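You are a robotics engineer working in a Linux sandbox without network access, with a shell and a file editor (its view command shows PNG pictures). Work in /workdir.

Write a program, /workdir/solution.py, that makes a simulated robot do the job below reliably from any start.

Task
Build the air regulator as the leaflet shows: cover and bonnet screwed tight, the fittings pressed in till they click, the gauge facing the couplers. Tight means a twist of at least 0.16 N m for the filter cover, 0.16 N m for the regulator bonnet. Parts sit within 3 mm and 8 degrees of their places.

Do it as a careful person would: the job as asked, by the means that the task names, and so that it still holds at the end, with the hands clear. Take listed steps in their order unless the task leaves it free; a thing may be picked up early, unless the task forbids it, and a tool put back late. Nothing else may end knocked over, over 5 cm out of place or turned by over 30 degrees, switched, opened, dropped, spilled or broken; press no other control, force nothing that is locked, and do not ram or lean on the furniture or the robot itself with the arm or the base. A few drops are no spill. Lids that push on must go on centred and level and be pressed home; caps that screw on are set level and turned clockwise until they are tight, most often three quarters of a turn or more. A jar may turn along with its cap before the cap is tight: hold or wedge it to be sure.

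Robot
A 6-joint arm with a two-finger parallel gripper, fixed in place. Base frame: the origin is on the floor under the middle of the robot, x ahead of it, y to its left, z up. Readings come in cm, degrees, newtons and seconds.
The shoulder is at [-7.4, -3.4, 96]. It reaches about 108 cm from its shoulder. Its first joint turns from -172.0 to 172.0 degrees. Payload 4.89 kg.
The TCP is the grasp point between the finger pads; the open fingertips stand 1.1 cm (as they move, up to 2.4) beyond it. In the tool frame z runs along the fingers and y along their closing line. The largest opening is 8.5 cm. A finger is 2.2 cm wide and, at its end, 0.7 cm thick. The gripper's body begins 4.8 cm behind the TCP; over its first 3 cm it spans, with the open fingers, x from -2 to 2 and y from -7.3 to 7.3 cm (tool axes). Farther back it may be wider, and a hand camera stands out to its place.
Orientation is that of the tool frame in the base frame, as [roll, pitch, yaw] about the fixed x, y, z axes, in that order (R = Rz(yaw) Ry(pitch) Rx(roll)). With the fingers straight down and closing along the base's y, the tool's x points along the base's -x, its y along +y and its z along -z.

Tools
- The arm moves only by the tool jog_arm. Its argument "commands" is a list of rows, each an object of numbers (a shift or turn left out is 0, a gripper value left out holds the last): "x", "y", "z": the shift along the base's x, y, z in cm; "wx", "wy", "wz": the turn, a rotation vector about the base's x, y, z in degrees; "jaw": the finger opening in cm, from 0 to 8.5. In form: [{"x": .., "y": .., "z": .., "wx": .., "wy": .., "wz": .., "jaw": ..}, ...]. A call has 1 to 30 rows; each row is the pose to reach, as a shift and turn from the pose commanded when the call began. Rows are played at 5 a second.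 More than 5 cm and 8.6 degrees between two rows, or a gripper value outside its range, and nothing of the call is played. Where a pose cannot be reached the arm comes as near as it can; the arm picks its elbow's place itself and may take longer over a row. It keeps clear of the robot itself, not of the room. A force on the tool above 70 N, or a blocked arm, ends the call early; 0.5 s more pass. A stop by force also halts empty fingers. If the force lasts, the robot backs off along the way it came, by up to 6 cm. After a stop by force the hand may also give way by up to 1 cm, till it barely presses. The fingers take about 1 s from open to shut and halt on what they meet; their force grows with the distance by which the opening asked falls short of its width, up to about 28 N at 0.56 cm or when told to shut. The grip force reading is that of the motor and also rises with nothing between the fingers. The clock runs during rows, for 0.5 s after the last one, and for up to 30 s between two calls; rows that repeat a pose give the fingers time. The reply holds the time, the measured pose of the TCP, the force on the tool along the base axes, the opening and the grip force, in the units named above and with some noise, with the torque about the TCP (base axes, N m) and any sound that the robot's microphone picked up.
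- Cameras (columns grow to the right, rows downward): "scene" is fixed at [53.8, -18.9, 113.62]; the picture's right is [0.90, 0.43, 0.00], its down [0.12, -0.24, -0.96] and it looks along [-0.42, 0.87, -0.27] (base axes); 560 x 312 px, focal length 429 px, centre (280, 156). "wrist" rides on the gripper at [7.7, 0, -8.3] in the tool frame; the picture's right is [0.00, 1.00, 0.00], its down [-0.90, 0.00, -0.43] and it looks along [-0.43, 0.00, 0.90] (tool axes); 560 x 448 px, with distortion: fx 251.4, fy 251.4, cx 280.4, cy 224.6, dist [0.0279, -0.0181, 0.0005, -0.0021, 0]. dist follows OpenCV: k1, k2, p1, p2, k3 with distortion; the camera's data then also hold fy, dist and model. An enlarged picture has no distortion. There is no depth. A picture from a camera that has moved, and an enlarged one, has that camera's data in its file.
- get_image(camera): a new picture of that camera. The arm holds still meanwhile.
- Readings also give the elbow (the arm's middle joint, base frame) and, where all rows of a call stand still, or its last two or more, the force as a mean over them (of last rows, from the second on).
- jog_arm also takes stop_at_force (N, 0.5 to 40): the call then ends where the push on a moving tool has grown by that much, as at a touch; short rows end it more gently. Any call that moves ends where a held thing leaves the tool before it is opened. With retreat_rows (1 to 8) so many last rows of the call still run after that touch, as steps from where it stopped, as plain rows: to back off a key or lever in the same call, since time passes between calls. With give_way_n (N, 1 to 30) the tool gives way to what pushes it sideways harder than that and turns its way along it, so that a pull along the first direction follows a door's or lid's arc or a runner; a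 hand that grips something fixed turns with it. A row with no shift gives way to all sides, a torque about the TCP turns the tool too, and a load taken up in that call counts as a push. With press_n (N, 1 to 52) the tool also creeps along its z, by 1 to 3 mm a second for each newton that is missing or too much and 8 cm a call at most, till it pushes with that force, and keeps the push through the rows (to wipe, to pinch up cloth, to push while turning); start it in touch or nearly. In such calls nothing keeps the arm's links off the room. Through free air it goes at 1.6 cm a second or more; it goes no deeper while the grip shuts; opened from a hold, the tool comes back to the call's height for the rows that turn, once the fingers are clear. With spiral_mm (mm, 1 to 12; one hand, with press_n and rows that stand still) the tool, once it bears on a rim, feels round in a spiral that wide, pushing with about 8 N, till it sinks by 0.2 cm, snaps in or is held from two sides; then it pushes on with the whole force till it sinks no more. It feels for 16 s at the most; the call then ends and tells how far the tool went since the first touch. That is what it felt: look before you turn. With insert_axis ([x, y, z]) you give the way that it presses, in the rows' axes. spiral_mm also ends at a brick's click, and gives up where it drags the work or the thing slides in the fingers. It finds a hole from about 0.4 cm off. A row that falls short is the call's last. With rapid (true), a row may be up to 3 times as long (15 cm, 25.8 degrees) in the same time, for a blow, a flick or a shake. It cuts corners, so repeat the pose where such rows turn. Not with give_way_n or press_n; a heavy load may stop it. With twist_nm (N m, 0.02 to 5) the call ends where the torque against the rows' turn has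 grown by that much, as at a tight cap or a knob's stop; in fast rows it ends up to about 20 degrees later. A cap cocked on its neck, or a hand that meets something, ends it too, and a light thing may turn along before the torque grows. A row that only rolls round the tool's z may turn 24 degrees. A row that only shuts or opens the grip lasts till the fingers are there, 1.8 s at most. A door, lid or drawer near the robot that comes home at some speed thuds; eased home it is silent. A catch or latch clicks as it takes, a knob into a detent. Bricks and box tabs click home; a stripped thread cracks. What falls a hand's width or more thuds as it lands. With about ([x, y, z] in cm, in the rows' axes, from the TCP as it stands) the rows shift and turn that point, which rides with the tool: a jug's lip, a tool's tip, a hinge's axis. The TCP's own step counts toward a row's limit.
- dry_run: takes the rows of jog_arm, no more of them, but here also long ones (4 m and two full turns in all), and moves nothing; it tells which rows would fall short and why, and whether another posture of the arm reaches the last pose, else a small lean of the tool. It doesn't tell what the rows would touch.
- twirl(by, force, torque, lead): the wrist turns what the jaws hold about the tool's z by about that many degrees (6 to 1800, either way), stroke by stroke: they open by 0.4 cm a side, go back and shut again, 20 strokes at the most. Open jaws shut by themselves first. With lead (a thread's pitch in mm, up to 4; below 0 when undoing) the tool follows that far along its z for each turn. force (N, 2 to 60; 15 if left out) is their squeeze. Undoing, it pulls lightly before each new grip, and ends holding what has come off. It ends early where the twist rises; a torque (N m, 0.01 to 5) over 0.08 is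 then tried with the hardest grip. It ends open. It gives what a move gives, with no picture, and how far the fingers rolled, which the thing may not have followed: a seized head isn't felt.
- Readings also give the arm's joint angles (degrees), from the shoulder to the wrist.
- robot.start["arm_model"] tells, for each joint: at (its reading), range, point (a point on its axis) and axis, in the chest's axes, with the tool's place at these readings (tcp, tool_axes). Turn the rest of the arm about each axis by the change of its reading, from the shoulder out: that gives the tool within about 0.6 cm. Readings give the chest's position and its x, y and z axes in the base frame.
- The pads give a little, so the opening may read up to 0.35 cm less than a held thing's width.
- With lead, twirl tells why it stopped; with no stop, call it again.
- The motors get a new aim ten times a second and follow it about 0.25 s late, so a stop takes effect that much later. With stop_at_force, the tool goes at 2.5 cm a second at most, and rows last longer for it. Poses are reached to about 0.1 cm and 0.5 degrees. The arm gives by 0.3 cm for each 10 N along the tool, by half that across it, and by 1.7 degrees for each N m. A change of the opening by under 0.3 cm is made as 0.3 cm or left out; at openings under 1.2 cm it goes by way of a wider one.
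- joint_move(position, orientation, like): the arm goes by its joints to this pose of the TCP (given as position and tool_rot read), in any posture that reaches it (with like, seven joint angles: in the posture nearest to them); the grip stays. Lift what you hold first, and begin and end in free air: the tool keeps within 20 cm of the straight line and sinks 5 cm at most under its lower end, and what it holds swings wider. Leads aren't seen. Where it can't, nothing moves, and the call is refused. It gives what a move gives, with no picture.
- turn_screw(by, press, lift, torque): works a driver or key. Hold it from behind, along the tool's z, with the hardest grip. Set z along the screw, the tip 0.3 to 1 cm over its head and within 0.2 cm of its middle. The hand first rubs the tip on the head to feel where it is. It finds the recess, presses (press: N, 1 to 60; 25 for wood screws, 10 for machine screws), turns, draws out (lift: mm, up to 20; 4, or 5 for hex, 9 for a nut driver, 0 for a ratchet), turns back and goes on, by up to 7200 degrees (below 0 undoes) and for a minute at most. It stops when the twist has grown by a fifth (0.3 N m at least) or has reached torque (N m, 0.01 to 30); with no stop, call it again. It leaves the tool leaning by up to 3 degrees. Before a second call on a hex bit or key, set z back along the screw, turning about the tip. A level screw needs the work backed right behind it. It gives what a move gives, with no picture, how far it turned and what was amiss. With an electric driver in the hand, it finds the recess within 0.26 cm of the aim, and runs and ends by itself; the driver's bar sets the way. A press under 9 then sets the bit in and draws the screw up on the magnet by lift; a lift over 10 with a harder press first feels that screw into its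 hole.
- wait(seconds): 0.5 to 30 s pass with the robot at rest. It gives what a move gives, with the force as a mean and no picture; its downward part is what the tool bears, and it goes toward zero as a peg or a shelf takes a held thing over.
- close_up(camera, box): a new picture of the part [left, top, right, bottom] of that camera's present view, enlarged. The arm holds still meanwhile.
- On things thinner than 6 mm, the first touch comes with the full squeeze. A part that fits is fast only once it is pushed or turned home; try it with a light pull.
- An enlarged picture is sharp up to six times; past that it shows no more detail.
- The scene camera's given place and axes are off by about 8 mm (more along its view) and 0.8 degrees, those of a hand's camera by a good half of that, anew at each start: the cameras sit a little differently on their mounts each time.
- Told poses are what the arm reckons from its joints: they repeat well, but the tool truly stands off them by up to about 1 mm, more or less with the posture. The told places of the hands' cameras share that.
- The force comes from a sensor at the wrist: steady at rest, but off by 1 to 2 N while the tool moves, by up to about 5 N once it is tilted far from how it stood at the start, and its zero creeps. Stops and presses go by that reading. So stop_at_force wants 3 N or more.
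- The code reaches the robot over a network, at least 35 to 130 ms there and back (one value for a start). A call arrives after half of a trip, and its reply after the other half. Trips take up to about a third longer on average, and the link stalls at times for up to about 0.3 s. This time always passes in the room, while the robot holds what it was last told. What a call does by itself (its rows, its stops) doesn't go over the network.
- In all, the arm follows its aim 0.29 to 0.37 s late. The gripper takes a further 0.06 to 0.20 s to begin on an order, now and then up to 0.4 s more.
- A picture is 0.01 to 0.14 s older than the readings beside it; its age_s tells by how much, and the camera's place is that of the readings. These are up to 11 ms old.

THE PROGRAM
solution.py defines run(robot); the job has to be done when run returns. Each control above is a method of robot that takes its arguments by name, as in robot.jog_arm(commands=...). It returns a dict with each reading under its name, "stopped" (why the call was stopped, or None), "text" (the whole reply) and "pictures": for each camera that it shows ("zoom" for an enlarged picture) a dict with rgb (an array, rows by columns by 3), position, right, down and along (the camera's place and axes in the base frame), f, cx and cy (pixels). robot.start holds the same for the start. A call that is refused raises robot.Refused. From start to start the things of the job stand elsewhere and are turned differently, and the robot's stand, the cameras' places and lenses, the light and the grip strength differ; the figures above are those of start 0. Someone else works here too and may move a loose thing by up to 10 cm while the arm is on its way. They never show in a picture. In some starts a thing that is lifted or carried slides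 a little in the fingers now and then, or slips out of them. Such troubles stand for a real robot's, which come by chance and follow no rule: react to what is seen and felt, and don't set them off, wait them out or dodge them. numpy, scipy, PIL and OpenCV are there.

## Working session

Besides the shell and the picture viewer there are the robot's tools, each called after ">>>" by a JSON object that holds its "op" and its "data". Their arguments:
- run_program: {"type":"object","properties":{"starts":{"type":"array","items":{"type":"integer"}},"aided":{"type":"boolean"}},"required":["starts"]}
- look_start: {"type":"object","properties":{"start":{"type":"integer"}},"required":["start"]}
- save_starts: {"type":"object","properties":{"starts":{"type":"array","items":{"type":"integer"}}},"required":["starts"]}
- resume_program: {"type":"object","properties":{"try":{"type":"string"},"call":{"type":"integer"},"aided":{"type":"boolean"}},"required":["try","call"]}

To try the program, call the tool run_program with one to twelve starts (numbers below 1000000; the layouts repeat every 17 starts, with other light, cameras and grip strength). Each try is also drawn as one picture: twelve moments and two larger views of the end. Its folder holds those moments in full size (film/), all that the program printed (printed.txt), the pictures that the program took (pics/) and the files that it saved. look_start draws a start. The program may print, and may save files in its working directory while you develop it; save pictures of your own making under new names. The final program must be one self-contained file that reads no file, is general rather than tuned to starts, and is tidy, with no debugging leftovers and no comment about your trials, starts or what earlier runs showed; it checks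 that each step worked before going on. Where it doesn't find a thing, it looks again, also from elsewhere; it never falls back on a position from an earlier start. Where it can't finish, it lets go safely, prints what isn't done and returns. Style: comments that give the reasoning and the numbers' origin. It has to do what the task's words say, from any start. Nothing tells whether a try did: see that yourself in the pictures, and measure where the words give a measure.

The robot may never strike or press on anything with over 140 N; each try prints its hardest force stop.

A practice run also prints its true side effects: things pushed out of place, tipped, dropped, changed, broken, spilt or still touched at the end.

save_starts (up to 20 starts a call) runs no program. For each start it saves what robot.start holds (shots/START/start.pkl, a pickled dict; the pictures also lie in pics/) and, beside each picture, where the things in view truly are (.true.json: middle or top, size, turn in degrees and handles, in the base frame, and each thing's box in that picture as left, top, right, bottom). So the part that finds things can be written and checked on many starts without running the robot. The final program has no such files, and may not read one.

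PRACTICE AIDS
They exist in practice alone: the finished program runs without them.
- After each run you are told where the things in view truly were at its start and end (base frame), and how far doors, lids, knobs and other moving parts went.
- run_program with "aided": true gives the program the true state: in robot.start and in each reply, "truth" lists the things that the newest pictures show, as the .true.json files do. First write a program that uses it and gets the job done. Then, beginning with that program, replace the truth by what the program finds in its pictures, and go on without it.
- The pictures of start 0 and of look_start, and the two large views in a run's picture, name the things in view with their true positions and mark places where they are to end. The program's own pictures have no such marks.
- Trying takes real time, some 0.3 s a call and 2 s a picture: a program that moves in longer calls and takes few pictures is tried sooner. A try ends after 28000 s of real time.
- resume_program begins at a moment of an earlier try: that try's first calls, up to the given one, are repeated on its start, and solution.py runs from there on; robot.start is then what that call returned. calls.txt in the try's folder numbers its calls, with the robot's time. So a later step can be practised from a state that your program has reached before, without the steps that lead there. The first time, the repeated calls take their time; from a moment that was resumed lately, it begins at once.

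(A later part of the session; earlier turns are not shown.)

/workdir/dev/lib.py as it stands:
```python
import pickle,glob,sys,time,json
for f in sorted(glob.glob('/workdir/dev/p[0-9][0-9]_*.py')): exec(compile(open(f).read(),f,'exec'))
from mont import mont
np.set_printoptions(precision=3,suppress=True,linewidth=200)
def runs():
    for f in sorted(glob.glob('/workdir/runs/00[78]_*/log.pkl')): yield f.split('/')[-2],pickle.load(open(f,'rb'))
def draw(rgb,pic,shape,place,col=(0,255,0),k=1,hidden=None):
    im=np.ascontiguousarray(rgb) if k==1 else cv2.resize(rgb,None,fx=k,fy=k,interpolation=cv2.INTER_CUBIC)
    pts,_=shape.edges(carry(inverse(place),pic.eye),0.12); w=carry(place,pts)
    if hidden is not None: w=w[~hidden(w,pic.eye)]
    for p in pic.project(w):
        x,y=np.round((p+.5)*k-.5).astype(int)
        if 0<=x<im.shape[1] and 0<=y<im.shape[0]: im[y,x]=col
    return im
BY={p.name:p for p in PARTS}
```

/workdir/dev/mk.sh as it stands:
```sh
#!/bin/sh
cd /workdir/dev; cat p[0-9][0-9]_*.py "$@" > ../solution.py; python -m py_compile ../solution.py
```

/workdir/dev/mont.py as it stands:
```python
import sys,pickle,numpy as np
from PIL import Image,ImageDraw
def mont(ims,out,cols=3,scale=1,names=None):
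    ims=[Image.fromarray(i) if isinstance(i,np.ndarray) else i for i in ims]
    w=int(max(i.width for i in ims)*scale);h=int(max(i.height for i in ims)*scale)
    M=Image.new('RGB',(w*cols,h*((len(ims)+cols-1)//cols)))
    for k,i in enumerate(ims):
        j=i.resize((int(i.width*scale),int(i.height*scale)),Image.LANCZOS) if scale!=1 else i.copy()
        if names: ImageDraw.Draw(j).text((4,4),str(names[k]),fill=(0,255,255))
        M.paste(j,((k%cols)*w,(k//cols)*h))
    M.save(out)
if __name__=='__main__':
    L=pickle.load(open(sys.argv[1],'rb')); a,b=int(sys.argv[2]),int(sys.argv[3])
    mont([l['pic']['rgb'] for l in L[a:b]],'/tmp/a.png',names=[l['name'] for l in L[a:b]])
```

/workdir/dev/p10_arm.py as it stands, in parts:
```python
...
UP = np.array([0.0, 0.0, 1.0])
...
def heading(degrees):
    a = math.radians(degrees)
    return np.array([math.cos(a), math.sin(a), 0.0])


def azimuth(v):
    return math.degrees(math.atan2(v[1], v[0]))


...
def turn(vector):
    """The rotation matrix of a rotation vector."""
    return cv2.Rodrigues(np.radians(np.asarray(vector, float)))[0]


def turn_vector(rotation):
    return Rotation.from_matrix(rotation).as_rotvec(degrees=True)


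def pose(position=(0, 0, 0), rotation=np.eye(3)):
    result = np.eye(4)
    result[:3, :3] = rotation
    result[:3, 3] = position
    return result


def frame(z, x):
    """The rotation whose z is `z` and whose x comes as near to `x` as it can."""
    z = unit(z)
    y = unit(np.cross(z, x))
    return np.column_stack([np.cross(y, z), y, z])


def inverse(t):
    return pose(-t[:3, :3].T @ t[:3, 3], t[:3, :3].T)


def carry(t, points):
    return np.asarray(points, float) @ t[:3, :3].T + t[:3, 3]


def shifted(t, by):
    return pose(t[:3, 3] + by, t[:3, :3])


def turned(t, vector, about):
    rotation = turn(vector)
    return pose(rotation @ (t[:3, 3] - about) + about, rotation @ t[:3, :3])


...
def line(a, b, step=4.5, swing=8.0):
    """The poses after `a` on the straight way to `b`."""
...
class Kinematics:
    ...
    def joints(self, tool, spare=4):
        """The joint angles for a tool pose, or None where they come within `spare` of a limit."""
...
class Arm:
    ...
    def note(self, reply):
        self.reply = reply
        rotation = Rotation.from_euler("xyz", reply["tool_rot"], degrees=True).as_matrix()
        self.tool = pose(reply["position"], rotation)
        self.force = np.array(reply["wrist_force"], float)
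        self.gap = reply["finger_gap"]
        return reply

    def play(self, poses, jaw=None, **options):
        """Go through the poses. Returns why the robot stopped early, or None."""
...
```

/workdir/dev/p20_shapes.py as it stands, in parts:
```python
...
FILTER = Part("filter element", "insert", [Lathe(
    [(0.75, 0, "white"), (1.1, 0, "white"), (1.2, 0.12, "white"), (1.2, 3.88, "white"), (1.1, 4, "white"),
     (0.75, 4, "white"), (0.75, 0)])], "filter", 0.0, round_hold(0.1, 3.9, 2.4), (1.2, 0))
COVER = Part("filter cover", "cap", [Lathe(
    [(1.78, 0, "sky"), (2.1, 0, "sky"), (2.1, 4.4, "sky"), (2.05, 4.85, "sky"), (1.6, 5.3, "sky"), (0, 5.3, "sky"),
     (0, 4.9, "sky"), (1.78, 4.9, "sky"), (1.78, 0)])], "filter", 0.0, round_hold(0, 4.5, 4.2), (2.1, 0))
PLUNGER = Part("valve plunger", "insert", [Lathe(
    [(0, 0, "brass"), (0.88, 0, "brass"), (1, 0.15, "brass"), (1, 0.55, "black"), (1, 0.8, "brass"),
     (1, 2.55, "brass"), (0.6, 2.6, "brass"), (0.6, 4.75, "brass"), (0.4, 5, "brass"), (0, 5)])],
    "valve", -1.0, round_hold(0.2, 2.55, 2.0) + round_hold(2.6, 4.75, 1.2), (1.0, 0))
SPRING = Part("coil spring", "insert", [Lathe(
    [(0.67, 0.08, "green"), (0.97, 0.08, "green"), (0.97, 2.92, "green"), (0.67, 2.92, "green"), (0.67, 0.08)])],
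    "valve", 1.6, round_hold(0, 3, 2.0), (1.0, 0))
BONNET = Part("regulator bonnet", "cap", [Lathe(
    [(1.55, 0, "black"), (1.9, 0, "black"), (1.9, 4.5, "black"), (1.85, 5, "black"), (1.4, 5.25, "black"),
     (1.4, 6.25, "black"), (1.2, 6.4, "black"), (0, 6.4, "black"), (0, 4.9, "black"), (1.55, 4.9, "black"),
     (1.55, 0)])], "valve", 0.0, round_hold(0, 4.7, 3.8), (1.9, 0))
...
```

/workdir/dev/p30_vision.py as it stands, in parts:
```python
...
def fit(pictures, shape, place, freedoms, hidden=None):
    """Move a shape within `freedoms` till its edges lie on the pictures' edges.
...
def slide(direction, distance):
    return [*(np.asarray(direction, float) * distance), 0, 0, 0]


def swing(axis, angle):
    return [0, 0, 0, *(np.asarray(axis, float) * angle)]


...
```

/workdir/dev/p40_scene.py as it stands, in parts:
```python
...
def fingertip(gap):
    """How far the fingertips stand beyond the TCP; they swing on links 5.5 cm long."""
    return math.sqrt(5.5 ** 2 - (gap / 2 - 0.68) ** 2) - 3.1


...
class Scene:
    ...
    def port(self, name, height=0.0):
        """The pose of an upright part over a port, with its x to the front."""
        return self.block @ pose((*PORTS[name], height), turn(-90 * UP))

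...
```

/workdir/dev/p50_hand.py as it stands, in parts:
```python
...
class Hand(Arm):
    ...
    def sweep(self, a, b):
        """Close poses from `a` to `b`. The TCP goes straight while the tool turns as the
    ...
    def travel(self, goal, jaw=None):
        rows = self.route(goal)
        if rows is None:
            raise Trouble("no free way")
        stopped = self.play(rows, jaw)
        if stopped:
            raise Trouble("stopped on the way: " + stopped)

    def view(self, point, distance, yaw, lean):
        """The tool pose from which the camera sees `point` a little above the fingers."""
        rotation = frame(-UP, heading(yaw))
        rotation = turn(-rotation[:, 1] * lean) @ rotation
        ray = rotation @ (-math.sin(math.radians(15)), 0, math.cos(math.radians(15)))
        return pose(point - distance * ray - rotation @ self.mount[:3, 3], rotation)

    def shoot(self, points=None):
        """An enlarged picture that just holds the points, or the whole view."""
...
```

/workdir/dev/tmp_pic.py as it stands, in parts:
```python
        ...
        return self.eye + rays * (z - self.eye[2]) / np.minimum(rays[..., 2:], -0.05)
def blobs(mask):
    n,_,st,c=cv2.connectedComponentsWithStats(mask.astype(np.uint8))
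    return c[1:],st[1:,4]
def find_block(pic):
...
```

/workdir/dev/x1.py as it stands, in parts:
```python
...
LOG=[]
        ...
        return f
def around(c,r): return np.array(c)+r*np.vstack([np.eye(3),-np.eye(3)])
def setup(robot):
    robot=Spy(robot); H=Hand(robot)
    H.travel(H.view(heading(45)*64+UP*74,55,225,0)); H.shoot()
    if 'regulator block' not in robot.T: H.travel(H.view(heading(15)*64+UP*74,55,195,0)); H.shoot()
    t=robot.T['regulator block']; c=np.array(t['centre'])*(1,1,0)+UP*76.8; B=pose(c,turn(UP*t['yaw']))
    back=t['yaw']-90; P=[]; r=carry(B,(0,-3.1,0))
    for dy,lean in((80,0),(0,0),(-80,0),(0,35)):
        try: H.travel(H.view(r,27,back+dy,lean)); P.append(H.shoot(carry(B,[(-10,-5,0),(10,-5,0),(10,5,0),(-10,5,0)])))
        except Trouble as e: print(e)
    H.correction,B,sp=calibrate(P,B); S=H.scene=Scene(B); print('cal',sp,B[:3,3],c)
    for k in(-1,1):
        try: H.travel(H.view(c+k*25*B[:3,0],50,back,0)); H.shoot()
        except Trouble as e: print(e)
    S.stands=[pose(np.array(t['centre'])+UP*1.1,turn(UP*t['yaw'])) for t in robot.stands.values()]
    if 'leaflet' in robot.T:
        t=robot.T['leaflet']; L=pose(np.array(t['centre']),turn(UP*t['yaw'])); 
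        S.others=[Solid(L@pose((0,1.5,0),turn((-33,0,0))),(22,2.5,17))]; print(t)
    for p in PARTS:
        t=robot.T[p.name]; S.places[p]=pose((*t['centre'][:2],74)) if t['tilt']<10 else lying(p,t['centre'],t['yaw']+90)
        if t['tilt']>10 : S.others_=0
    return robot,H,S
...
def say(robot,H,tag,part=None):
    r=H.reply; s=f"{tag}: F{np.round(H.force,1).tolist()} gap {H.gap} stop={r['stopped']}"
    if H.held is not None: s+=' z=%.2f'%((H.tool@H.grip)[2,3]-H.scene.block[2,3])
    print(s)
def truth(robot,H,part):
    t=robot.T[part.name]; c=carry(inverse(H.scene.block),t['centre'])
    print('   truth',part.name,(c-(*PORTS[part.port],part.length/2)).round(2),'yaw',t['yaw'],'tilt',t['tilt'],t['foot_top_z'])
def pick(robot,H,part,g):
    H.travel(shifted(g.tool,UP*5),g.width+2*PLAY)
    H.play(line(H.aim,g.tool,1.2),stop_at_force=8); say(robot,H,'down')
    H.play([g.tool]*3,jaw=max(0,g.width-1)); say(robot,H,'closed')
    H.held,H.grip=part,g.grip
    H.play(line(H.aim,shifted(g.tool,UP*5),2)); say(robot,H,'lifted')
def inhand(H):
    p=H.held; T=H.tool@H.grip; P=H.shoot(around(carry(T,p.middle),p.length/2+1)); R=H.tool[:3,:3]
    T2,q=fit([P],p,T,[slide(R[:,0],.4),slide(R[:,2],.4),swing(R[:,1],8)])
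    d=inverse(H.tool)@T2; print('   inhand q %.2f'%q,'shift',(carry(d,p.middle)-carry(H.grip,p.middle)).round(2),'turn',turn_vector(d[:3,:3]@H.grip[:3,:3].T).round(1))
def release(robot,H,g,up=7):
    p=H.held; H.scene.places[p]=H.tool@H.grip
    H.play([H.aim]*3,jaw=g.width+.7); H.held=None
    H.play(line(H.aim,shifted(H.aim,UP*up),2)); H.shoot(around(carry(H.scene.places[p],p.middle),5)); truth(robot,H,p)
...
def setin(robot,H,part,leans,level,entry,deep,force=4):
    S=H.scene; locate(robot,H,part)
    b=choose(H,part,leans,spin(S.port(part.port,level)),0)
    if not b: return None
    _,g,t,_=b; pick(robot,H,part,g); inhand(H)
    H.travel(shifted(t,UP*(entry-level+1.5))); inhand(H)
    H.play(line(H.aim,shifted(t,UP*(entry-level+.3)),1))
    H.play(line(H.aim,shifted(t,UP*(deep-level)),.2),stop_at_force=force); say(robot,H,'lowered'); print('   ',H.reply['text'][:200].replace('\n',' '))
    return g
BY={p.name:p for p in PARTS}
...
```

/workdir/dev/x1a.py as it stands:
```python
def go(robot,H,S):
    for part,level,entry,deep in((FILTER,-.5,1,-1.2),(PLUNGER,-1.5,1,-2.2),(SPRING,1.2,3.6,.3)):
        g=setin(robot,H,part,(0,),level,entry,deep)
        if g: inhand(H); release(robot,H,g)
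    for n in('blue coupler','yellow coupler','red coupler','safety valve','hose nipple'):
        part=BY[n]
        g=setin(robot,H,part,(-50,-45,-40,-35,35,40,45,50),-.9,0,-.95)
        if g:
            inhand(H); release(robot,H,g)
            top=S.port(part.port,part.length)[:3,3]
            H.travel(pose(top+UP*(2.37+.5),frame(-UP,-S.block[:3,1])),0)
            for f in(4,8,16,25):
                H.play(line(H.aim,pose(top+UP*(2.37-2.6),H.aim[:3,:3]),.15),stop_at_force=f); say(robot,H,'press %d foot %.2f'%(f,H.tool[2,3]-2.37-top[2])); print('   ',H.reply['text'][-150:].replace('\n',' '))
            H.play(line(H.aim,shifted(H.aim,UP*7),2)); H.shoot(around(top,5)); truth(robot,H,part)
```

>>> {"op": "run_program", "data": {"starts": [0], "aided": true}}

```text
start 0: the program crashed; ended at 6 s after 4 calls; force stops 0; side effects: none; picture: runs/009_start0/film.png
truly, at the start (base frame, cm): filter element middle [35.2, 72.1, 76.0], turned 110.0 degrees; valve plunger middle [32.9, 65.3, 76.5], turned 16.0 degrees; coil spring middle [41.6, 71.1, 75.5], turned -76.0 degrees; hose nipple middle [9.4, 70.8, 74.9], turned -164.0 degrees; red coupler middle [13.7, 76.9, 75.1], turned 119.0 degrees; yellow coupler middle [-0.3, 71.5, 75.1], turned 148.0 degrees; blue coupler middle [5.5, 58.8, 75.1], turned 26.0 degrees; safety valve middle [26.1, 73.7, 74.9], turned -106.0 degrees; pressure gauge middle [21.1, 48.5, 75.1], turned -109.0 degrees; filter cover middle [22.7, 87.4, 76.1], turned 0.0 degrees; regulator bonnet middle [47.1, 54.2, 75.9], turned -6.0 degrees
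truly, at the end (base frame, cm): filter element middle [35.2, 72.1, 76.0], turned 110.0 degrees; valve plunger middle [32.9, 65.3, 76.5], turned 16.0 degrees; coil spring middle [41.6, 71.1, 75.5], turned -76.0 degrees; hose nipple middle [9.4, 70.8, 74.9], turned -164.0 degrees; red coupler middle [13.7, 76.9, 75.1], turned 119.0 degrees; yellow coupler middle [-0.3, 71.5, 75.1], turned 148.0 degrees; blue coupler middle [5.5, 58.8, 75.1], turned 26.0 degrees; safety valve middle [26.1, 73.7, 74.9], turned -106.0 degrees; pressure gauge middle [21.1, 48.5, 75.1], turned -109.0 degrees; filter cover middle [22.7, 87.4, 76.1], turned 0.0 degrees; regulator bonnet middle [47.1, 54.2, 75.9], turned -6.0 degrees
Traceback (most recent call last):
  File "solution.py", line 942, in run
    try: go(*setup(robot))
             ~~~~~^^^^^^^
  File "solution.py", line 869, in setup
    t=robot.T['regulator block']; c=np.array(t['centre'])*(1,1,0)+UP*76.8; B=pose(c,turn(UP*t['yaw']))
      ~~~~~~~^^^^^^^^^^^^^^^^^^^
KeyError: 'regulator block'
```

```bash
cd /workdir/dev; python - <<'E'
s=open('x1.py').read()
fb=open('tmp_pic.py').read(); fb=fb[fb.index('def blobs'):]
s=s.replace("def around(c,r)",fb+"def around(c,r)")
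s=s.replace("""    H.travel(H.view(heading(45)*64+UP*74,55,225,0)); H.shoot()
    if 'regulator block' not in robot.T: H.travel(H.view(heading(15)*64+UP*74,55,195,0)); H.shoot()
    t=robot.T['regulator block']; c=np.array(t['centre'])*(1,1,0)+UP*76.8; B=pose(c,turn(UP*t['yaw']))
""","""    for az in (45,15,70):
        H.travel(H.view(heading(az)*64+UP*74,55,az+180,0)); b=find_block(H.shoot())
        if b: break
    t=dict(yaw=b[1]); c=b[0]*(1,1,0)+UP*76.8; B=pose(c,turn(UP*t['yaw']))
""")
s=s.replace("    if 'leaflet' in robot.T:","    if len(S.stands)<2: S.stands+=[B@pose((x,-2,-.6)) for x in(-22.5,22.5)]\n    if 'leaflet' in robot.T:")
open('x1.py','w').write(s)
E
./mk.sh x1.py x1a.py
```

```text
(no output)
```

>>> {"op": "run_program", "data": {"starts": [0], "aided": true}}

```text
start 0: the program ran to its end; ended at 180 s after 115 calls; force stops 0; side effects: none; picture: runs/010_start0/film.png
truly, at the start (base frame, cm): filter element middle [35.2, 72.1, 76.0], turned 110.0 degrees; valve plunger middle [32.9, 65.3, 76.5], turned 16.0 degrees; coil spring middle [41.6, 71.1, 75.5], turned -76.0 degrees; hose nipple middle [9.4, 70.8, 74.9], turned -164.0 degrees; red coupler middle [13.7, 76.9, 75.1], turned 119.0 degrees; yellow coupler middle [-0.3, 71.5, 75.1], turned 148.0 degrees; blue coupler middle [5.5, 58.8, 75.1], turned 26.0 degrees; safety valve middle [26.1, 73.7, 74.9], turned -106.0 degrees; pressure gauge middle [21.1, 48.5, 75.1], turned -109.0 degrees; filter cover middle [22.7, 87.4, 76.1], turned 0.0 degrees; regulator bonnet middle [47.1, 54.2, 75.9], turned -6.0 degrees
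truly, at the end (base frame, cm): filter element middle [18.6, 70.6, 78.8], turned -16.0 degrees; valve plunger middle [23.5, 65.7, 77.7], turned -121.0 degrees; coil spring middle [23.6, 65.7, 79.5], turned -101.0 degrees; hose nipple middle [9.4, 70.8, 74.9], turned -164.0 degrees; red coupler middle [13.7, 76.9, 75.1], turned 119.0 degrees; yellow coupler middle [19.7, 62.2, 78.0], turned 169.0 degrees; blue coupler middle [11.0, 57.9, 75.1], turned -83.0 degrees; safety valve middle [26.1, 73.7, 74.9], turned -106.0 degrees; pressure gauge middle [21.1, 48.5, 75.1], turned -109.0 degrees; filter cover middle [22.7, 87.4, 76.1], turned 0.0 degrees; regulator bonnet middle [47.1, 54.2, 75.9], turned -6.0 degrees; wooden stand middle [4.6, 78.8, 75.1], turned -45.0 degrees; regulator block middle [21.9, 64.3, 75.9], turned -45.0 degrees; leaflet middle [40.7, 91.4, 87.3], turned -45.0 degrees; wooden stand middle [36.4, 47.0, 75.1], turned -45.0 degrees
-83.0 tilt 90 [73.6, 76.6]
yellow coupler 98 lean -35 bite 1.85 room 0.55 1.00 grip [-2.67  0.    3.92] [ 0.82  0.   -0.57]
down: F[-0.6, -1.1, 1.8] gap 3.27 stop=None
closed: F[-0.5, -1.2, 1.7] gap 2.19 stop=None
lifted: F[-0.9, -1.3, 0.8] gap 2.19 stop=None z=3.22
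   inhand q 0.50 shift [-0.29  0.    0.3 ] turn [-0.   0.7 -0. ]
   inhand q 0.46 shift [-0.25  0.   -0.1 ] turn [-0.   4.5 -0. ]
lowered: F[1.1, 0.5, -1.3] gap 2.19 stop=stopped in row 4: the force on the tool changed by as much as was asked; the commanded pose now lies on the row's line, as far along as the tool got z=0.06
    time: 153.4 position: [18.22, 62.51, 81.14] tool_rot: [179.7, -55.0, -14.5] wrist_force: [1.1, 0.5, -1.3] wrist_torque: [-0.01, 0.0, 0.08] finger_gap: 2.19 grip_force: 24.8 joint angles: [84.5, 45.2, 
   inhand q 0.43 shift [ 0.15 -0.    0.1 ] turn [-0.  1.  0.]
   truth yellow coupler [-0.19  0.04 -1.14] yaw 168.0 tilt 0 [75.5, 80.7]
press 4 foot -1.11: F[0.4, -0.5, 1.2] gap 0.0 stop=stopped in row 14: the force on the tool changed by as much as was asked; the commanded pose now lies on the row's line, as far along as the tool got
     stopped in row 14: the force on the tool changed by as much as was asked; the commanded pose now lies on the row's line, as far along as the tool got
press 8 foot -1.11: F[0.4, -0.6, 1.9] gap 0.0 stop=stopped in row 5: the force on the tool changed by as much as was asked; the commanded pose now lies on the row's line, as far along as the tool got
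    ] stopped in row 5: the force on the tool changed by as much as was asked; the commanded pose now lies on the row's line, as far along as the tool got
press 16 foot -1.24: F[0.4, -0.1, 1.2] gap 0.0 stop=stopped in row 7: the force on the tool changed by as much as was asked; the commanded pose now lies on the row's line, as far along as the tool got
    p stopped in row 7: the force on the tool changed by as much as was asked; the commanded pose now lies on the row's line, as far along as the tool got
press 25 foot -1.24: F[0.3, -0.8, 4.0] gap 0.0 stop=stopped in row 10: the force on the tool changed by as much as was asked; the commanded pose now lies on the row's line, as far along as the tool got
     stopped in row 10: the force on the tool changed by as much as was asked; the commanded pose now lies on the row's line, as far along as the tool got
   truth yellow coupler [-0.19  0.04 -1.24] yaw 169.0 tilt 0 [75.4, 80.6]
red coupler no plan 0
safety valve no plan 0
hose nipple no plan 0
```

```bash
cd /workdir/runs/010_start0; cut -c1-170 printed.txt | head -50
```

```text
cal 0.027274158835190417 [21.99075773 64.23177601 76.64132621] [22.60123027 65.32055144 76.8       ]
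no free way
{'name': 'leaflet', 'centre': [40.7, 91.4, 87.3], 'size': [42.0, 19.3, 26.5], 'yaw': -45.0, 'tilt': 0, 'foot_top_z': [74.0, 100.5]}
filter element 184 lean 0 bite 1.52 room 0.55 0.87 grip [0.  0.  4.7] [ 0.  0. -1.]
down: F[0.1, -0.4, 0.5] gap 3.57 stop=None
closed: F[0.2, -0.2, 0.8] gap 2.4 stop=None
lifted: F[0.2, -0.2, -0.2] gap 2.4 stop=None z=2.42
   inhand q 0.40 shift [0.17 0.   0.08] turn [-0.   1.5 -0. ]
   inhand q 0.34 shift [ 0.33 -0.   -0.16] turn [0.  1.1 0. ]
lowered: F[-0.2, 0.6, 0.8] gap 2.4 stop=stopped in row 4: the force on the tool changed by as much as was asked; the commanded pose now lies on the row's line, as far alo
    time: 44.6 position: [18.68, 70.5, 82.39] tool_rot: [-180.0, -0.1, -105.0] wrist_force: [-0.2, 0.6, 0.8] wrist_torque: [0.02, 0.01, -0.01] finger_gap: 2.4 grip_force:
   inhand q 0.37 shift [-0.13  0.    0.42] turn [0.  8.7 0. ]
   truth filter element [-0.15  0.03  0.16] yaw -16.0 tilt 0 [76.8, 80.8]
valve plunger 221 lean 0 bite 1.63 room 0.55 0.62 grip [0.   0.   5.51] [ 0.  0. -1.]
down: F[0.3, -0.5, 0.7] gap 2.28 stop=None
closed: F[0.4, -0.4, 0.6] gap 1.2 stop=None
lifted: F[0.4, -0.3, -1.2] gap 1.2 stop=None z=2.41
   inhand q 0.51 shift [-0.25  0.    0.42] turn [ 0.  -0.6 -0. ]
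   inhand q 0.38 shift [0.1  0.   0.02] turn [-0.  -0.1  0. ]
lowered: F[-0.3, 0.1, -1.0] gap 1.2 stop=stopped in row 5: the force on the tool changed by as much as was asked; the commanded pose now lies on the row's line, as far al
    time: 70.1 position: [23.61, 65.59, 83.08] tool_rot: [179.8, 0.1, -119.9] wrist_force: [-0.3, 0.1, -1.0] wrist_torque: [0.07, 0.05, -0.02] finger_gap: 1.2 grip_force:
   inhand q 0.45 shift [0.21 0.   0.06] turn [-0.  1.  0.]
   truth valve plunger [-0.2   0.03 -1.44] yaw -121.0 tilt 0 [75.2, 80.2]
coil spring 176 lean 0 bite 2.16 room 0.58 0.35 grip [0.   0.   3.17] [ 0.  0. -1.]
down: F[0.3, -0.6, 0.5] gap 3.09 stop=None
closed: F[0.6, -0.7, 0.8] gap 1.95 stop=None
lifted: F[0.3, 0.0, -0.7] gap 1.95 stop=None z=2.43
   inhand q 0.58 shift [-0.27  0.    0.32] turn [ 0.   1.1 -0. ]
   inhand q 0.60 shift [-0.27  0.    0.34] turn [0.  1.1 0. ]
lowered: F[0.1, -0.7, 0.9] gap 1.95 stop=stopped in row 16: the force on the tool changed by as much as was asked; the commanded pose now lies on the row's line, as far a
    time: 94.0 position: [23.68, 65.44, 81.22] tool_rot: [-179.8, 0.2, -70.1] wrist_force: [0.1, -0.7, 0.9] wrist_torque: [0.09, 0.04, -0.01] finger_gap: 1.95 grip_force:
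   inhand q 0.63 shift [-0.3   0.    0.27] turn [0. 1. 0.]
   truth coil spring [-0.13  0.1   1.41] yaw -101.0 tilt 0 [78.0, 81.0]
blue coupler 91 lean -35 bite 1.85 room 0.55 1.00 grip [-2.67  0.    3.92] [ 0.82 -0.   -0.57]
down: F[1.8, 0.8, 0.6] gap 3.36 stop=None
closed: F[1.8, 1.1, 0.6] gap 1.17 stop=None
lifted: F[2.0, 0.9, -0.6] gap 1.17 stop=None z=3.28
   inhand q 0.28 shift [-0.08  0.    0.07] turn [0.  3.3 0. ]
   inhand q 0.12 shift [0.4  0.   0.26] turn [ 0.  -2.6 -0. ]
lowered: F[-0.1, 0.4, -0.5] gap 1.17 stop=None z=-0.92
    time: 118.1 position: [21.14, 59.88, 80.15] tool_rot: [179.6, -55.2, -24.4] wrist_force: [-0.1, 0.4, -0.5] wrist_torque: [-0.07, -0.02, 0.05] finger_gap: 1.17 grip_fo
   inhand q 0.16 shift [0.36 0.   0.39] turn [-0.  -8.9  0. ]
   truth blue coupler [-7.4  -9.15 -4.14] yaw -83.0 tilt 90 [73.6, 76.6]
press 4 foot -2.61: F[0.4, 0.3, 0.6] gap 0.0 stop=None
    llow a turn about the tool's z of: [150.0, -190.0] chest position: [0.01, -0.0, 96.01] chest axes: [[1.0, 0.0, 0.0], [0.0, 1.0, 0.0], [0.0, 0.0, 1.0]]
press 8 foot -2.59: F[0.5, 0.0, 0.7] gap 0.0 stop=None
    llow a turn about the tool's z of: [150.0, -190.0] chest position: [0.01, -0.0, 96.01] chest axes: [[1.0, 0.0, 0.0], [0.0, 1.0, 0.0], [0.0, 0.0, 1.0]]
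press 16 foot -2.59: F[0.4, -0.1, 0.6] gap 0.0 stop=None
    llow a turn about the tool's z of: [150.0, -190.0] chest position: [0.01, -0.0, 96.01] chest axes: [[1.0, 0.0, 0.0], [0.0, 1.0, 0.0], [0.0, 0.0, 1.0]]
press 25 foot -2.59: F[0.4, 0.0, 0.5] gap 0.0 stop=None
```

View /workdir/runs/010_start0/film.png

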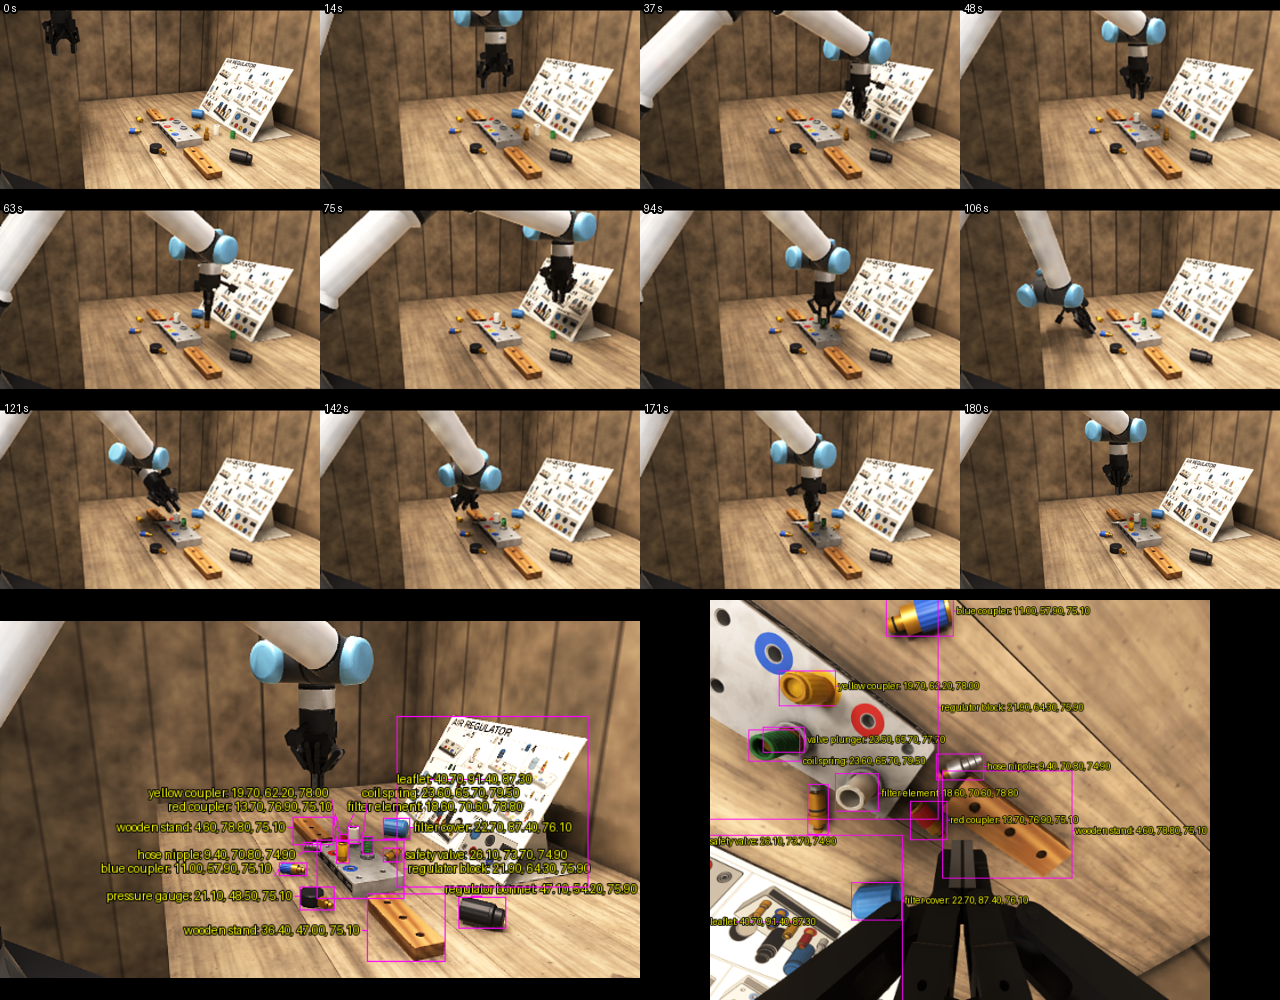

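```bash
cd /workdir/dev; grep -o 'z=[-0-9.]*$' ../runs/010_start0/printed.txt | tr '\n' ' '; cat > v1.py <<'E'
from lib import *
L=pickle.load(open(sys.argv[1]+'/log.pkl','rb'))
P=[(i,r['pictures']['zoom']['rgb']) for i,(n,k,r) in enumerate(L) if n=='close_up']
sel=[P[int(a)] for a in sys.argv[2].split(',')] if len(sys.argv)>2 else P
print(len(P))
mont([p for i,p in sel],'/tmp/a.png',cols=int(sys.argv[3]) if len(sys.argv)>3 else 4,scale=float(sys.argv[4]) if len(sys.argv)>4 else .6,names=[i for i,p in sel])
E
rm -f /tmp/a.png; python v1.py ../runs/010_start0 8,9,10,11,14,15,16,17,20,21,22,23,33,34,35,36
```

```text
z=2.42 z=1.05 z=2.41 z=0.93 z=2.43 z=1.41 z=3.28 z=-0.92 z=3.22 z=0.06 44
```

View /tmp/a.png

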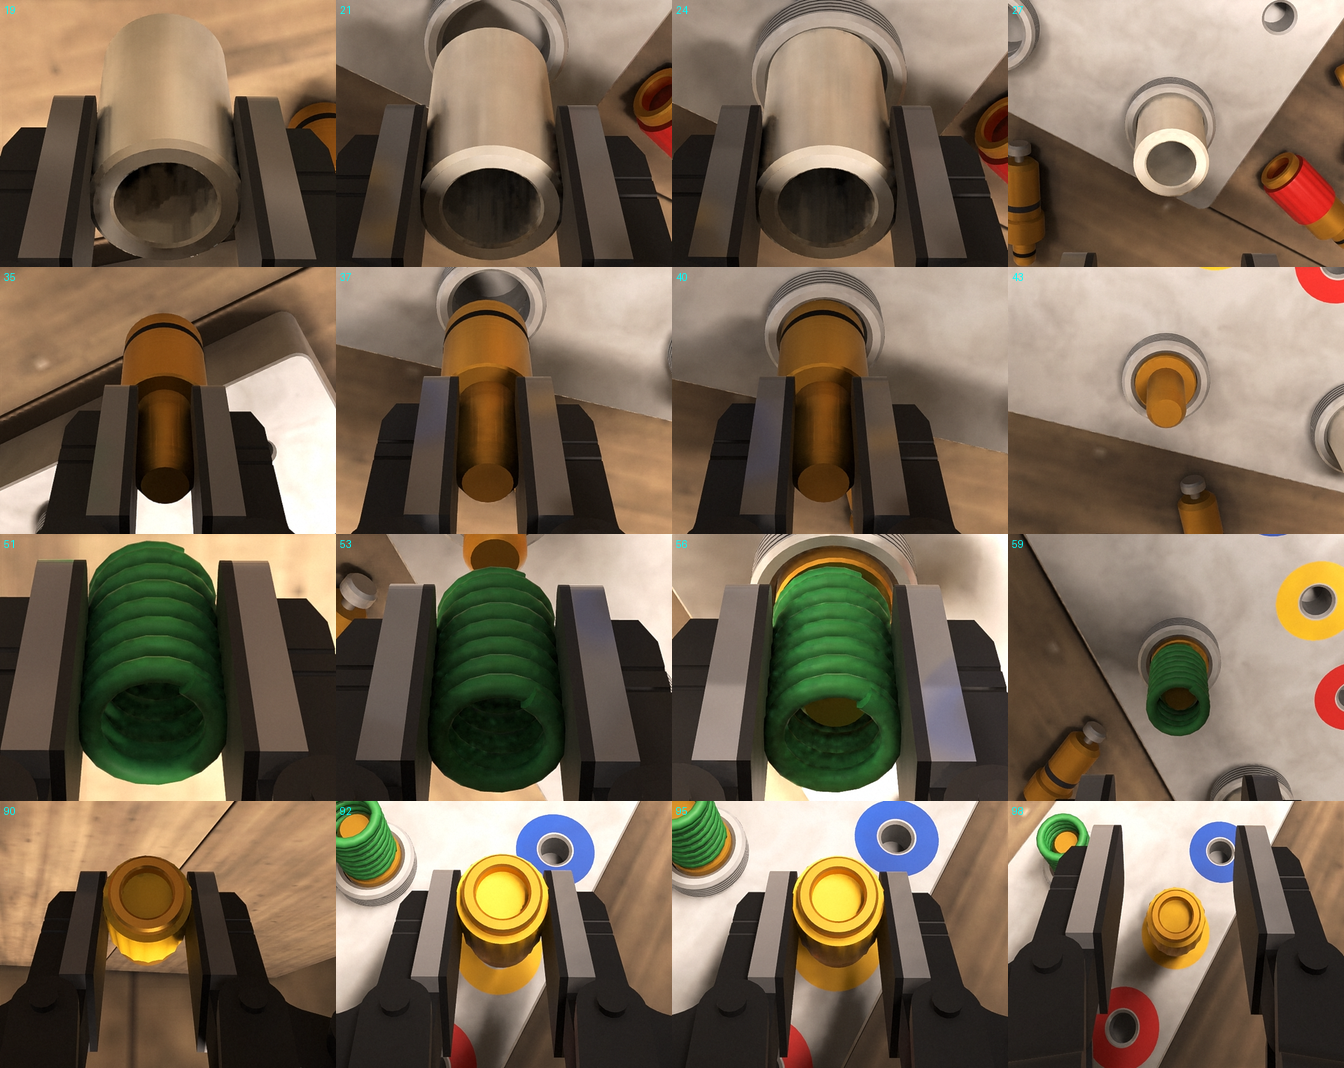

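```bash
cd /workdir/dev; cat > v2.py <<'E'
from lib import *
L=pickle.load(open(sys.argv[1]+'/log.pkl','rb'))
known={'position','tool_rot','wrist_force','wrist_torque','finger_gap','grip_force','joint angles','stopped','text','pictures','truth','time','elbow','chest position','chest axes'}
for i,(n,k,r) in enumerate(L):
    ex={a:b for a,b in r.items() if a not in known}
    if 'click' in r['text'] or 'sound' in r['text'] or 'thud' in r['text']: print(i,n,ex,r['text'][-300:])
print(L[100][2]['text']); print(L[100][2].keys())
E
python v2.py ../runs/010_start0
```

```text
time: 164.7
position: [19.74, 61.97, 83.1]
tool_rot: [180.0, -0.3, -135.3]
wrist_force: [0.4, -0.5, 1.2]
wrist_torque: [0.09, 0.05, 0.0]
finger_gap: 0.0
grip_force: 17.9
joint angles: [65.3, 31.1, 0.0, 98.6, 129.5, 89.9, 20.6]
elbow: [14.5, 20.31, 132.38]
joints allow a turn about the tool's z of: [150.0, -190.0]
chest position: [0.01, -0.0, 96.01]
chest axes: [[1.0, 0.0, 0.0], [0.0, 1.0, 0.0], [0.0, 0.0, 1.0]]
stopped in row 14: the force on the tool changed by as much as was asked; the commanded pose now lies on the row's line, as far along as the tool got
dict_keys(['stopped', 'text', 'time', 'position', 'tool_rot', 'wrist_force', 'wrist_torque', 'finger_gap', 'grip_force', 'joint angles', 'elbow', "joints allow a turn about the tool's z of", 'chest position', 'chest axes', 'stopped in row 14', 'truth', 'pictures'])
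```

```bash
cd /workdir/dev; python - <<'E'
from lib import *
L=pickle.load(open('../runs/010_start0/log.pkl','rb'))
import collections
c=collections.Counter(k for n,a,r in L for k in r); print(c)
for i in range(99,107):
    n,k,r=L[i]
    if n=='jog_arm': print(i,len(k['commands']),k.get('stop_at_force'),r['time'],r['position'],r['wrist_force'],r['text'].split('\n')[-1][:200])
E
cat ../runs/010_start0/calls.txt | sed -n 98,108p | cut -c1-200; ls ../runs/010_start0
```

```text
Counter({'stopped': 115, 'text': 115, 'truth': 115, 'pictures': 115, 'time': 71, 'position': 71, 'tool_rot': 71, 'wrist_force': 71, 'wrist_torque': 71, 'finger_gap': 71, 'grip_force': 71, 'joint angles': 71, 'elbow': 71, "joints allow a turn about the tool's z of": 71, 'chest position': 71, 'chest axes': 71, 'mean force': 13, '0.96 times; it has an f, cx and cy of its own': 10, 'stopped in row 4': 2, '4.35 times; it has an f, cx and cy of its own': 2, 'stopped in row 5': 2, '5.53 times; it has an f, cx and cy of its own': 2, '4.34 times; it has an f, cx and cy of its own': 2, '3.23 times; it has an f, cx and cy of its own': 2, '3.55 times; it has an f, cx and cy of its own': 2, '2.21 times; it has an f, cx and cy of its own': 1, '2.86 times; it has an f, cx and cy of its own': 1, '2.22 times; it has an f, cx and cy of its own': 1, '2.78 times; it has an f, cx and cy of its own': 1, '4.80 times; it has an f, cx and cy of its own': 1, '5.09 times; it has an f, cx and cy of its own': 1, '4.79 times; it has an f, cx and cy of its own': 1, '4.75 times; it has an f, cx and cy of its own': 1, '3.95 times; it has an f, cx and cy of its own': 1, '4.83 times; it has an f, cx and cy of its own': 1, '4.10 times; it has an f, cx and cy of its own': 1, '4.49 times; it has an f, cx and cy of its own': 1, '5.02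 times; it has an f, cx and cy of its own': 1, '5.98 times; it has an f, cx and cy of its own': 1, 'stopped in row 16': 1, '3.91 times; it has an f, cx and cy of its own': 1, '3.58 times; it has an f, cx and cy of its own': 1, '4.46 times; it has an f, cx and cy of its own': 1, '4.29 times; it has an f, cx and cy of its own': 1, '3.34 times; it has an f, cx and cy of its own': 1, '3.33 times; it has an f, cx and cy of its own': 1, '3.36 times; it has an f, cx and cy of its own': 1, 'stopped in row 14': 1, 'heard': 1, 'stopped in row 7': 1, 'stopped in row 10': 1, '4.90 times; it has an f, cx and cy of its own': 1, '4.38 times; it has an f, cx and cy of its own': 1, '4.56 times; it has an f, cx and cy of its own': 1})
99 19 None 161.3 [19.71, 62.05, 84.77] [0.4, -0.5, 0.5] chest axes: [[1.0, 0.0, 0.0], [0.0, 1.0, 0.0], [0.0, 0.0, 1.0]]
100 21 4 164.7 [19.74, 61.97, 83.1] [0.4, -0.5, 1.2] stopped in row 14: the force on the tool changed by as much as was asked; the commanded pose now lies on the row's line, as far along as the tool got
101 10 8 166.1 [19.75, 62.0, 83.1] [0.4, -0.6, 1.9] stopped in row 5: the force on the tool changed by as much as was asked; the commanded pose now lies on the row's line, as far along as the tool got
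102 10 16 168.0 [19.74, 62.0, 82.97] [0.4, -0.1, 1.2] stopped in row 7: the force on the tool changed by as much as was asked; the commanded pose now lies on the row's line, as far along as the tool got
103 10 25 170.6 [19.74, 62.0, 82.97] [0.3, -0.8, 4.0] stopped in row 10: the force on the tool changed by as much as was asked; the commanded pose now lies on the row's line, as far along as the tool got
104 4 None 172.1 [19.64, 61.93, 89.88] [0.6, -0.2, -0.1] chest axes: [[1.0, 0.0, 0.0], [0.0, 1.0, 0.0], [0.0, 0.0, 1.0]]
106 6 None 174.1 [13.85, 78.32, 89.9] [0.4, -0.4, 0.4] chest axes: [[1.0, 0.0001, 0.0], [-0.0001, 1.0, 0.0], [0.0, 0.0, 1.0]]
98 156.6 s jog_arm
99 156.7 s close_up
100 161.3 s jog_arm
101 164.7 s jog_arm
102 166.1 s jog_arm
103 168.0 s jog_arm
104 170.6 s jog_arm
105 172.1 s jog_arm
106 172.1 s close_up
107 174.1 s jog_arm
108 174.1 s close_up
calls.txt
film
film.png
log.pkl
pics
printed.txt
solution.py
```

```bash
cd /workdir/dev; python - <<'E'
from lib import *
L=pickle.load(open('../runs/010_start0/log.pkl','rb'))
print(repr(L[102][2]['heard'])); print(L[102][2]['text'][-330:]); print([r['mean force'] for n,k,r in L if 'mean force' in r][:2])
E
```

```text
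'snap'
29, 132.3]
joints allow a turn about the tool's z of: [150.0, -190.0]
chest position: [0.01, -0.0, 96.01]
chest axes: [[1.0, 0.0, 0.0], [0.0, 1.0, 0.0], [0.0, 0.0, 1.0]]
heard: snap
stopped in row 7: the force on the tool changed by as much as was asked; the commanded pose now lies on the row's line, as far along as the tool got
[[0.17, -0.42, 0.78], [-0.04, -0.07, 0.66]]
```

```bash
cd /workdir/dev; python - <<'E'
s=open('x1.py').read()
s=s.replace("""    for dy,lean in((80,0),(0,0),(-80,0),(0,35)):
        try: H.travel(H.view(r,27,back+dy,lean)); P.append(H.shoot(carry(B,[(-10,-5,0),(10,-5,0),(10,5,0),(-10,5,0)])))
        except Trouble as e: print(e)
""","""    for dy,lean,d in((90,0,22),(0,0,22),(-90,0,22),(-45,0,36),(0,40,24),(45,25,18)):
        try: H.travel(H.view(r,d,back+dy,lean)); P.append(H.shoot(carry(B,[(-8,-5,0),(8,-5,0),(8,4,0),(-8,4,0)]))); LOG[-1][2]['tag']='cal'; LOG[-1][2]['tool']=H.tool
        except Trouble as e: print(e)
    for gp in(8.5,6,4,2,0):
        H.play([H.aim]*3,jaw=gp); H.shoot(carry(H.tool,[(1.3,s*(gp/2+1),z) for s in(1,-1) for z in(fingertip(gp)+.3,fingertip(gp)-4.2)])); LOG[-1][2].update(tag='pad',tool=H.tool,gap=H.gap)
""")
s=s.replace("""    for k in(-1,1):
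        try: H.travel(H.view(c+k*25*B[:3,0],50,back,0)); H.shoot()""","""    t=pose(carry(B,(-3.3,0.3,2.37+.8)),frame(-UP,-B[:3,1])); H.travel(t); H.play(line(t,shifted(t,-UP*1.5),.1),stop_at_force=4)
    print('touch',H.tool[2,3]-2.37,H.force); LOG[-1][2]['tag']='touch'; LOG[0][2]['block']=B; LOG[0][2]['start']=robot.start
    S.block[2,3]=H.tool[2,3]-2.37; S.table=S.block[2,3]-2.8
    for k in(-1,1):
        try: H.travel(H.view(c+k*25*B[:3,0],50,back,10)); H.shoot()""")
s=s.replace("""    r=H.reply; s=f"{tag}: F{np.round(H.force,1).tolist()} gap {H.gap} stop={r['stopped']}\"""","""    r=H.reply; s=f"{tag}: F{np.round(H.force,1).tolist()} T{r['wrist_torque'][2]} gap {H.gap} stop={str(r['stopped'])[:22]} {r.get('heard','')}\"""")
s=s.replace("""say(robot,H,'lowered'); print('   ',H.reply['text'][:200].replace('\\n',' '))""","say(robot,H,'lowered')")
s=s.replace("""    H.play([g.tool]*3,jaw=max(0,g.width-1)); say(robot,H,'closed')
    H.held,H.grip=part,g.grip
    H.play(line(H.aim,shifted(g.tool,UP*5),2)); say(robot,H,'lifted')""","""    H.play([g.tool]*3,jaw=max(0,g.width-1))
    H.held,H.grip=part,g.grip; inhand(H)
    H.play(line(H.aim,shifted(g.tool,UP*5),2)); say(robot,H,'lifted')""")
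s=s.replace("stop_at_force=8); say(robot,H,'down')","stop_at_force=8)")
s=s.replace("""    d=inverse(H.tool)@T2; print('   inhand q %.2f'%q,'shift',(carry(d,p.middle)-carry(H.grip,p.middle)).round(2),'turn',turn_vector(d[:3,:3]@H.grip[:3,:3].T).round(1))""","""    LOG[-1][2].update(tag='hand',tool=H.tool,grip=H.grip,part=p.name,gap=H.gap,correction=H.correction)""")
s=s.replace("""    T2,q=fit([P],p,T,[slide(R[:,0],.4),slide(R[:,2],.4),swing(R[:,1],8)])\n""","")
s=s.replace("""pick(robot,H,part,g); inhand(H)""","""pick(robot,H,part,g)
    if abs(H.gap-g.width)>.4: H.held=None; return setin(robot,H,part,leans,level,entry,deep,force)""")
open('x1.py','w').write(s)
E
cat > x1a.py <<'E'
def brief(r): return ' | '.join(l for l in r['text'].split('\n') if not l.startswith(('position','tool_rot','elbow','chest','joint','time','grip')))
def go(robot,H,S):
    tilt=(-50,-45,-40,-35,-30,30,35,40,45,50)
    for parts,cap in((((FILTER,0,1,-.3),),COVER),(((PLUNGER,-.8,1,-1.8),(SPRING,1.3,3.4,.8)),BONNET)):
        for part,level,entry,deep in parts:
            g=setin(robot,H,part,(0,15),level,entry,deep)
            if g: release(robot,H,g)
        g=setin(robot,H,cap,tilt,.6,4,-.3)
        if not g: continue
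        release(robot,H,g); t=robot.T[cap.name]; foot=t['centre'][2]-cap.length/2
        top=pose((*S.port(cap.port)[:2,3],foot+2.6+2.22),frame(-UP,-S.block[:3,1]))
        if cap is COVER:
            H.travel(shifted(top,UP*4),5.4); H.play(line(H.aim,top,1),stop_at_force=8); say(robot,H,'over')
            for k in range(3):
                r=H.note(robot.twirl(by=400,force=20,torque=.25,lead=2)); H.aim=H.tool; print('twirl',H.tool[2,3]-top[2,3],brief(r)); H.shoot(); truth(robot,H,cap)
                if 'twist' in r['text']: break
        else:
            for k in range(4):
                a=turned(top,UP*140,top[:3,3])
                if H.kinematics.joints(a) is None: a=turned(top,UP*110,top[:3,3])
                if k==0: H.travel(shifted(a,UP*4),4.8); H.play(line(H.aim,a,1),stop_at_force=8)
                else:
                    a[2,3]=H.tool[2,3]; H.play(H.sweep(H.aim,a)[3::4]+[a])
                H.play([H.aim]*3,jaw=0)
                for j in range(6):
                    b=H.aim; st=H.play([turned(b,-UP*8*i,b[:3,3]) for i in range(1,6)],twist_nm=.25,press_n=4)
                    say(robot,H,'turn %d z %.2f yaw %.0f'%(j,H.tool[2,3]-top[2,3],azimuth(H.tool[:3,0]))); H.aim=H.tool
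                    if st: break
                H.play([H.aim]*3,jaw=4.6); H.shoot(); truth(robot,H,cap)
                if st: break
        H.play(line(H.aim,shifted(H.aim,UP*6),2))
E
./mk.sh x1.py x1a.py
```

```text
(no output)
```

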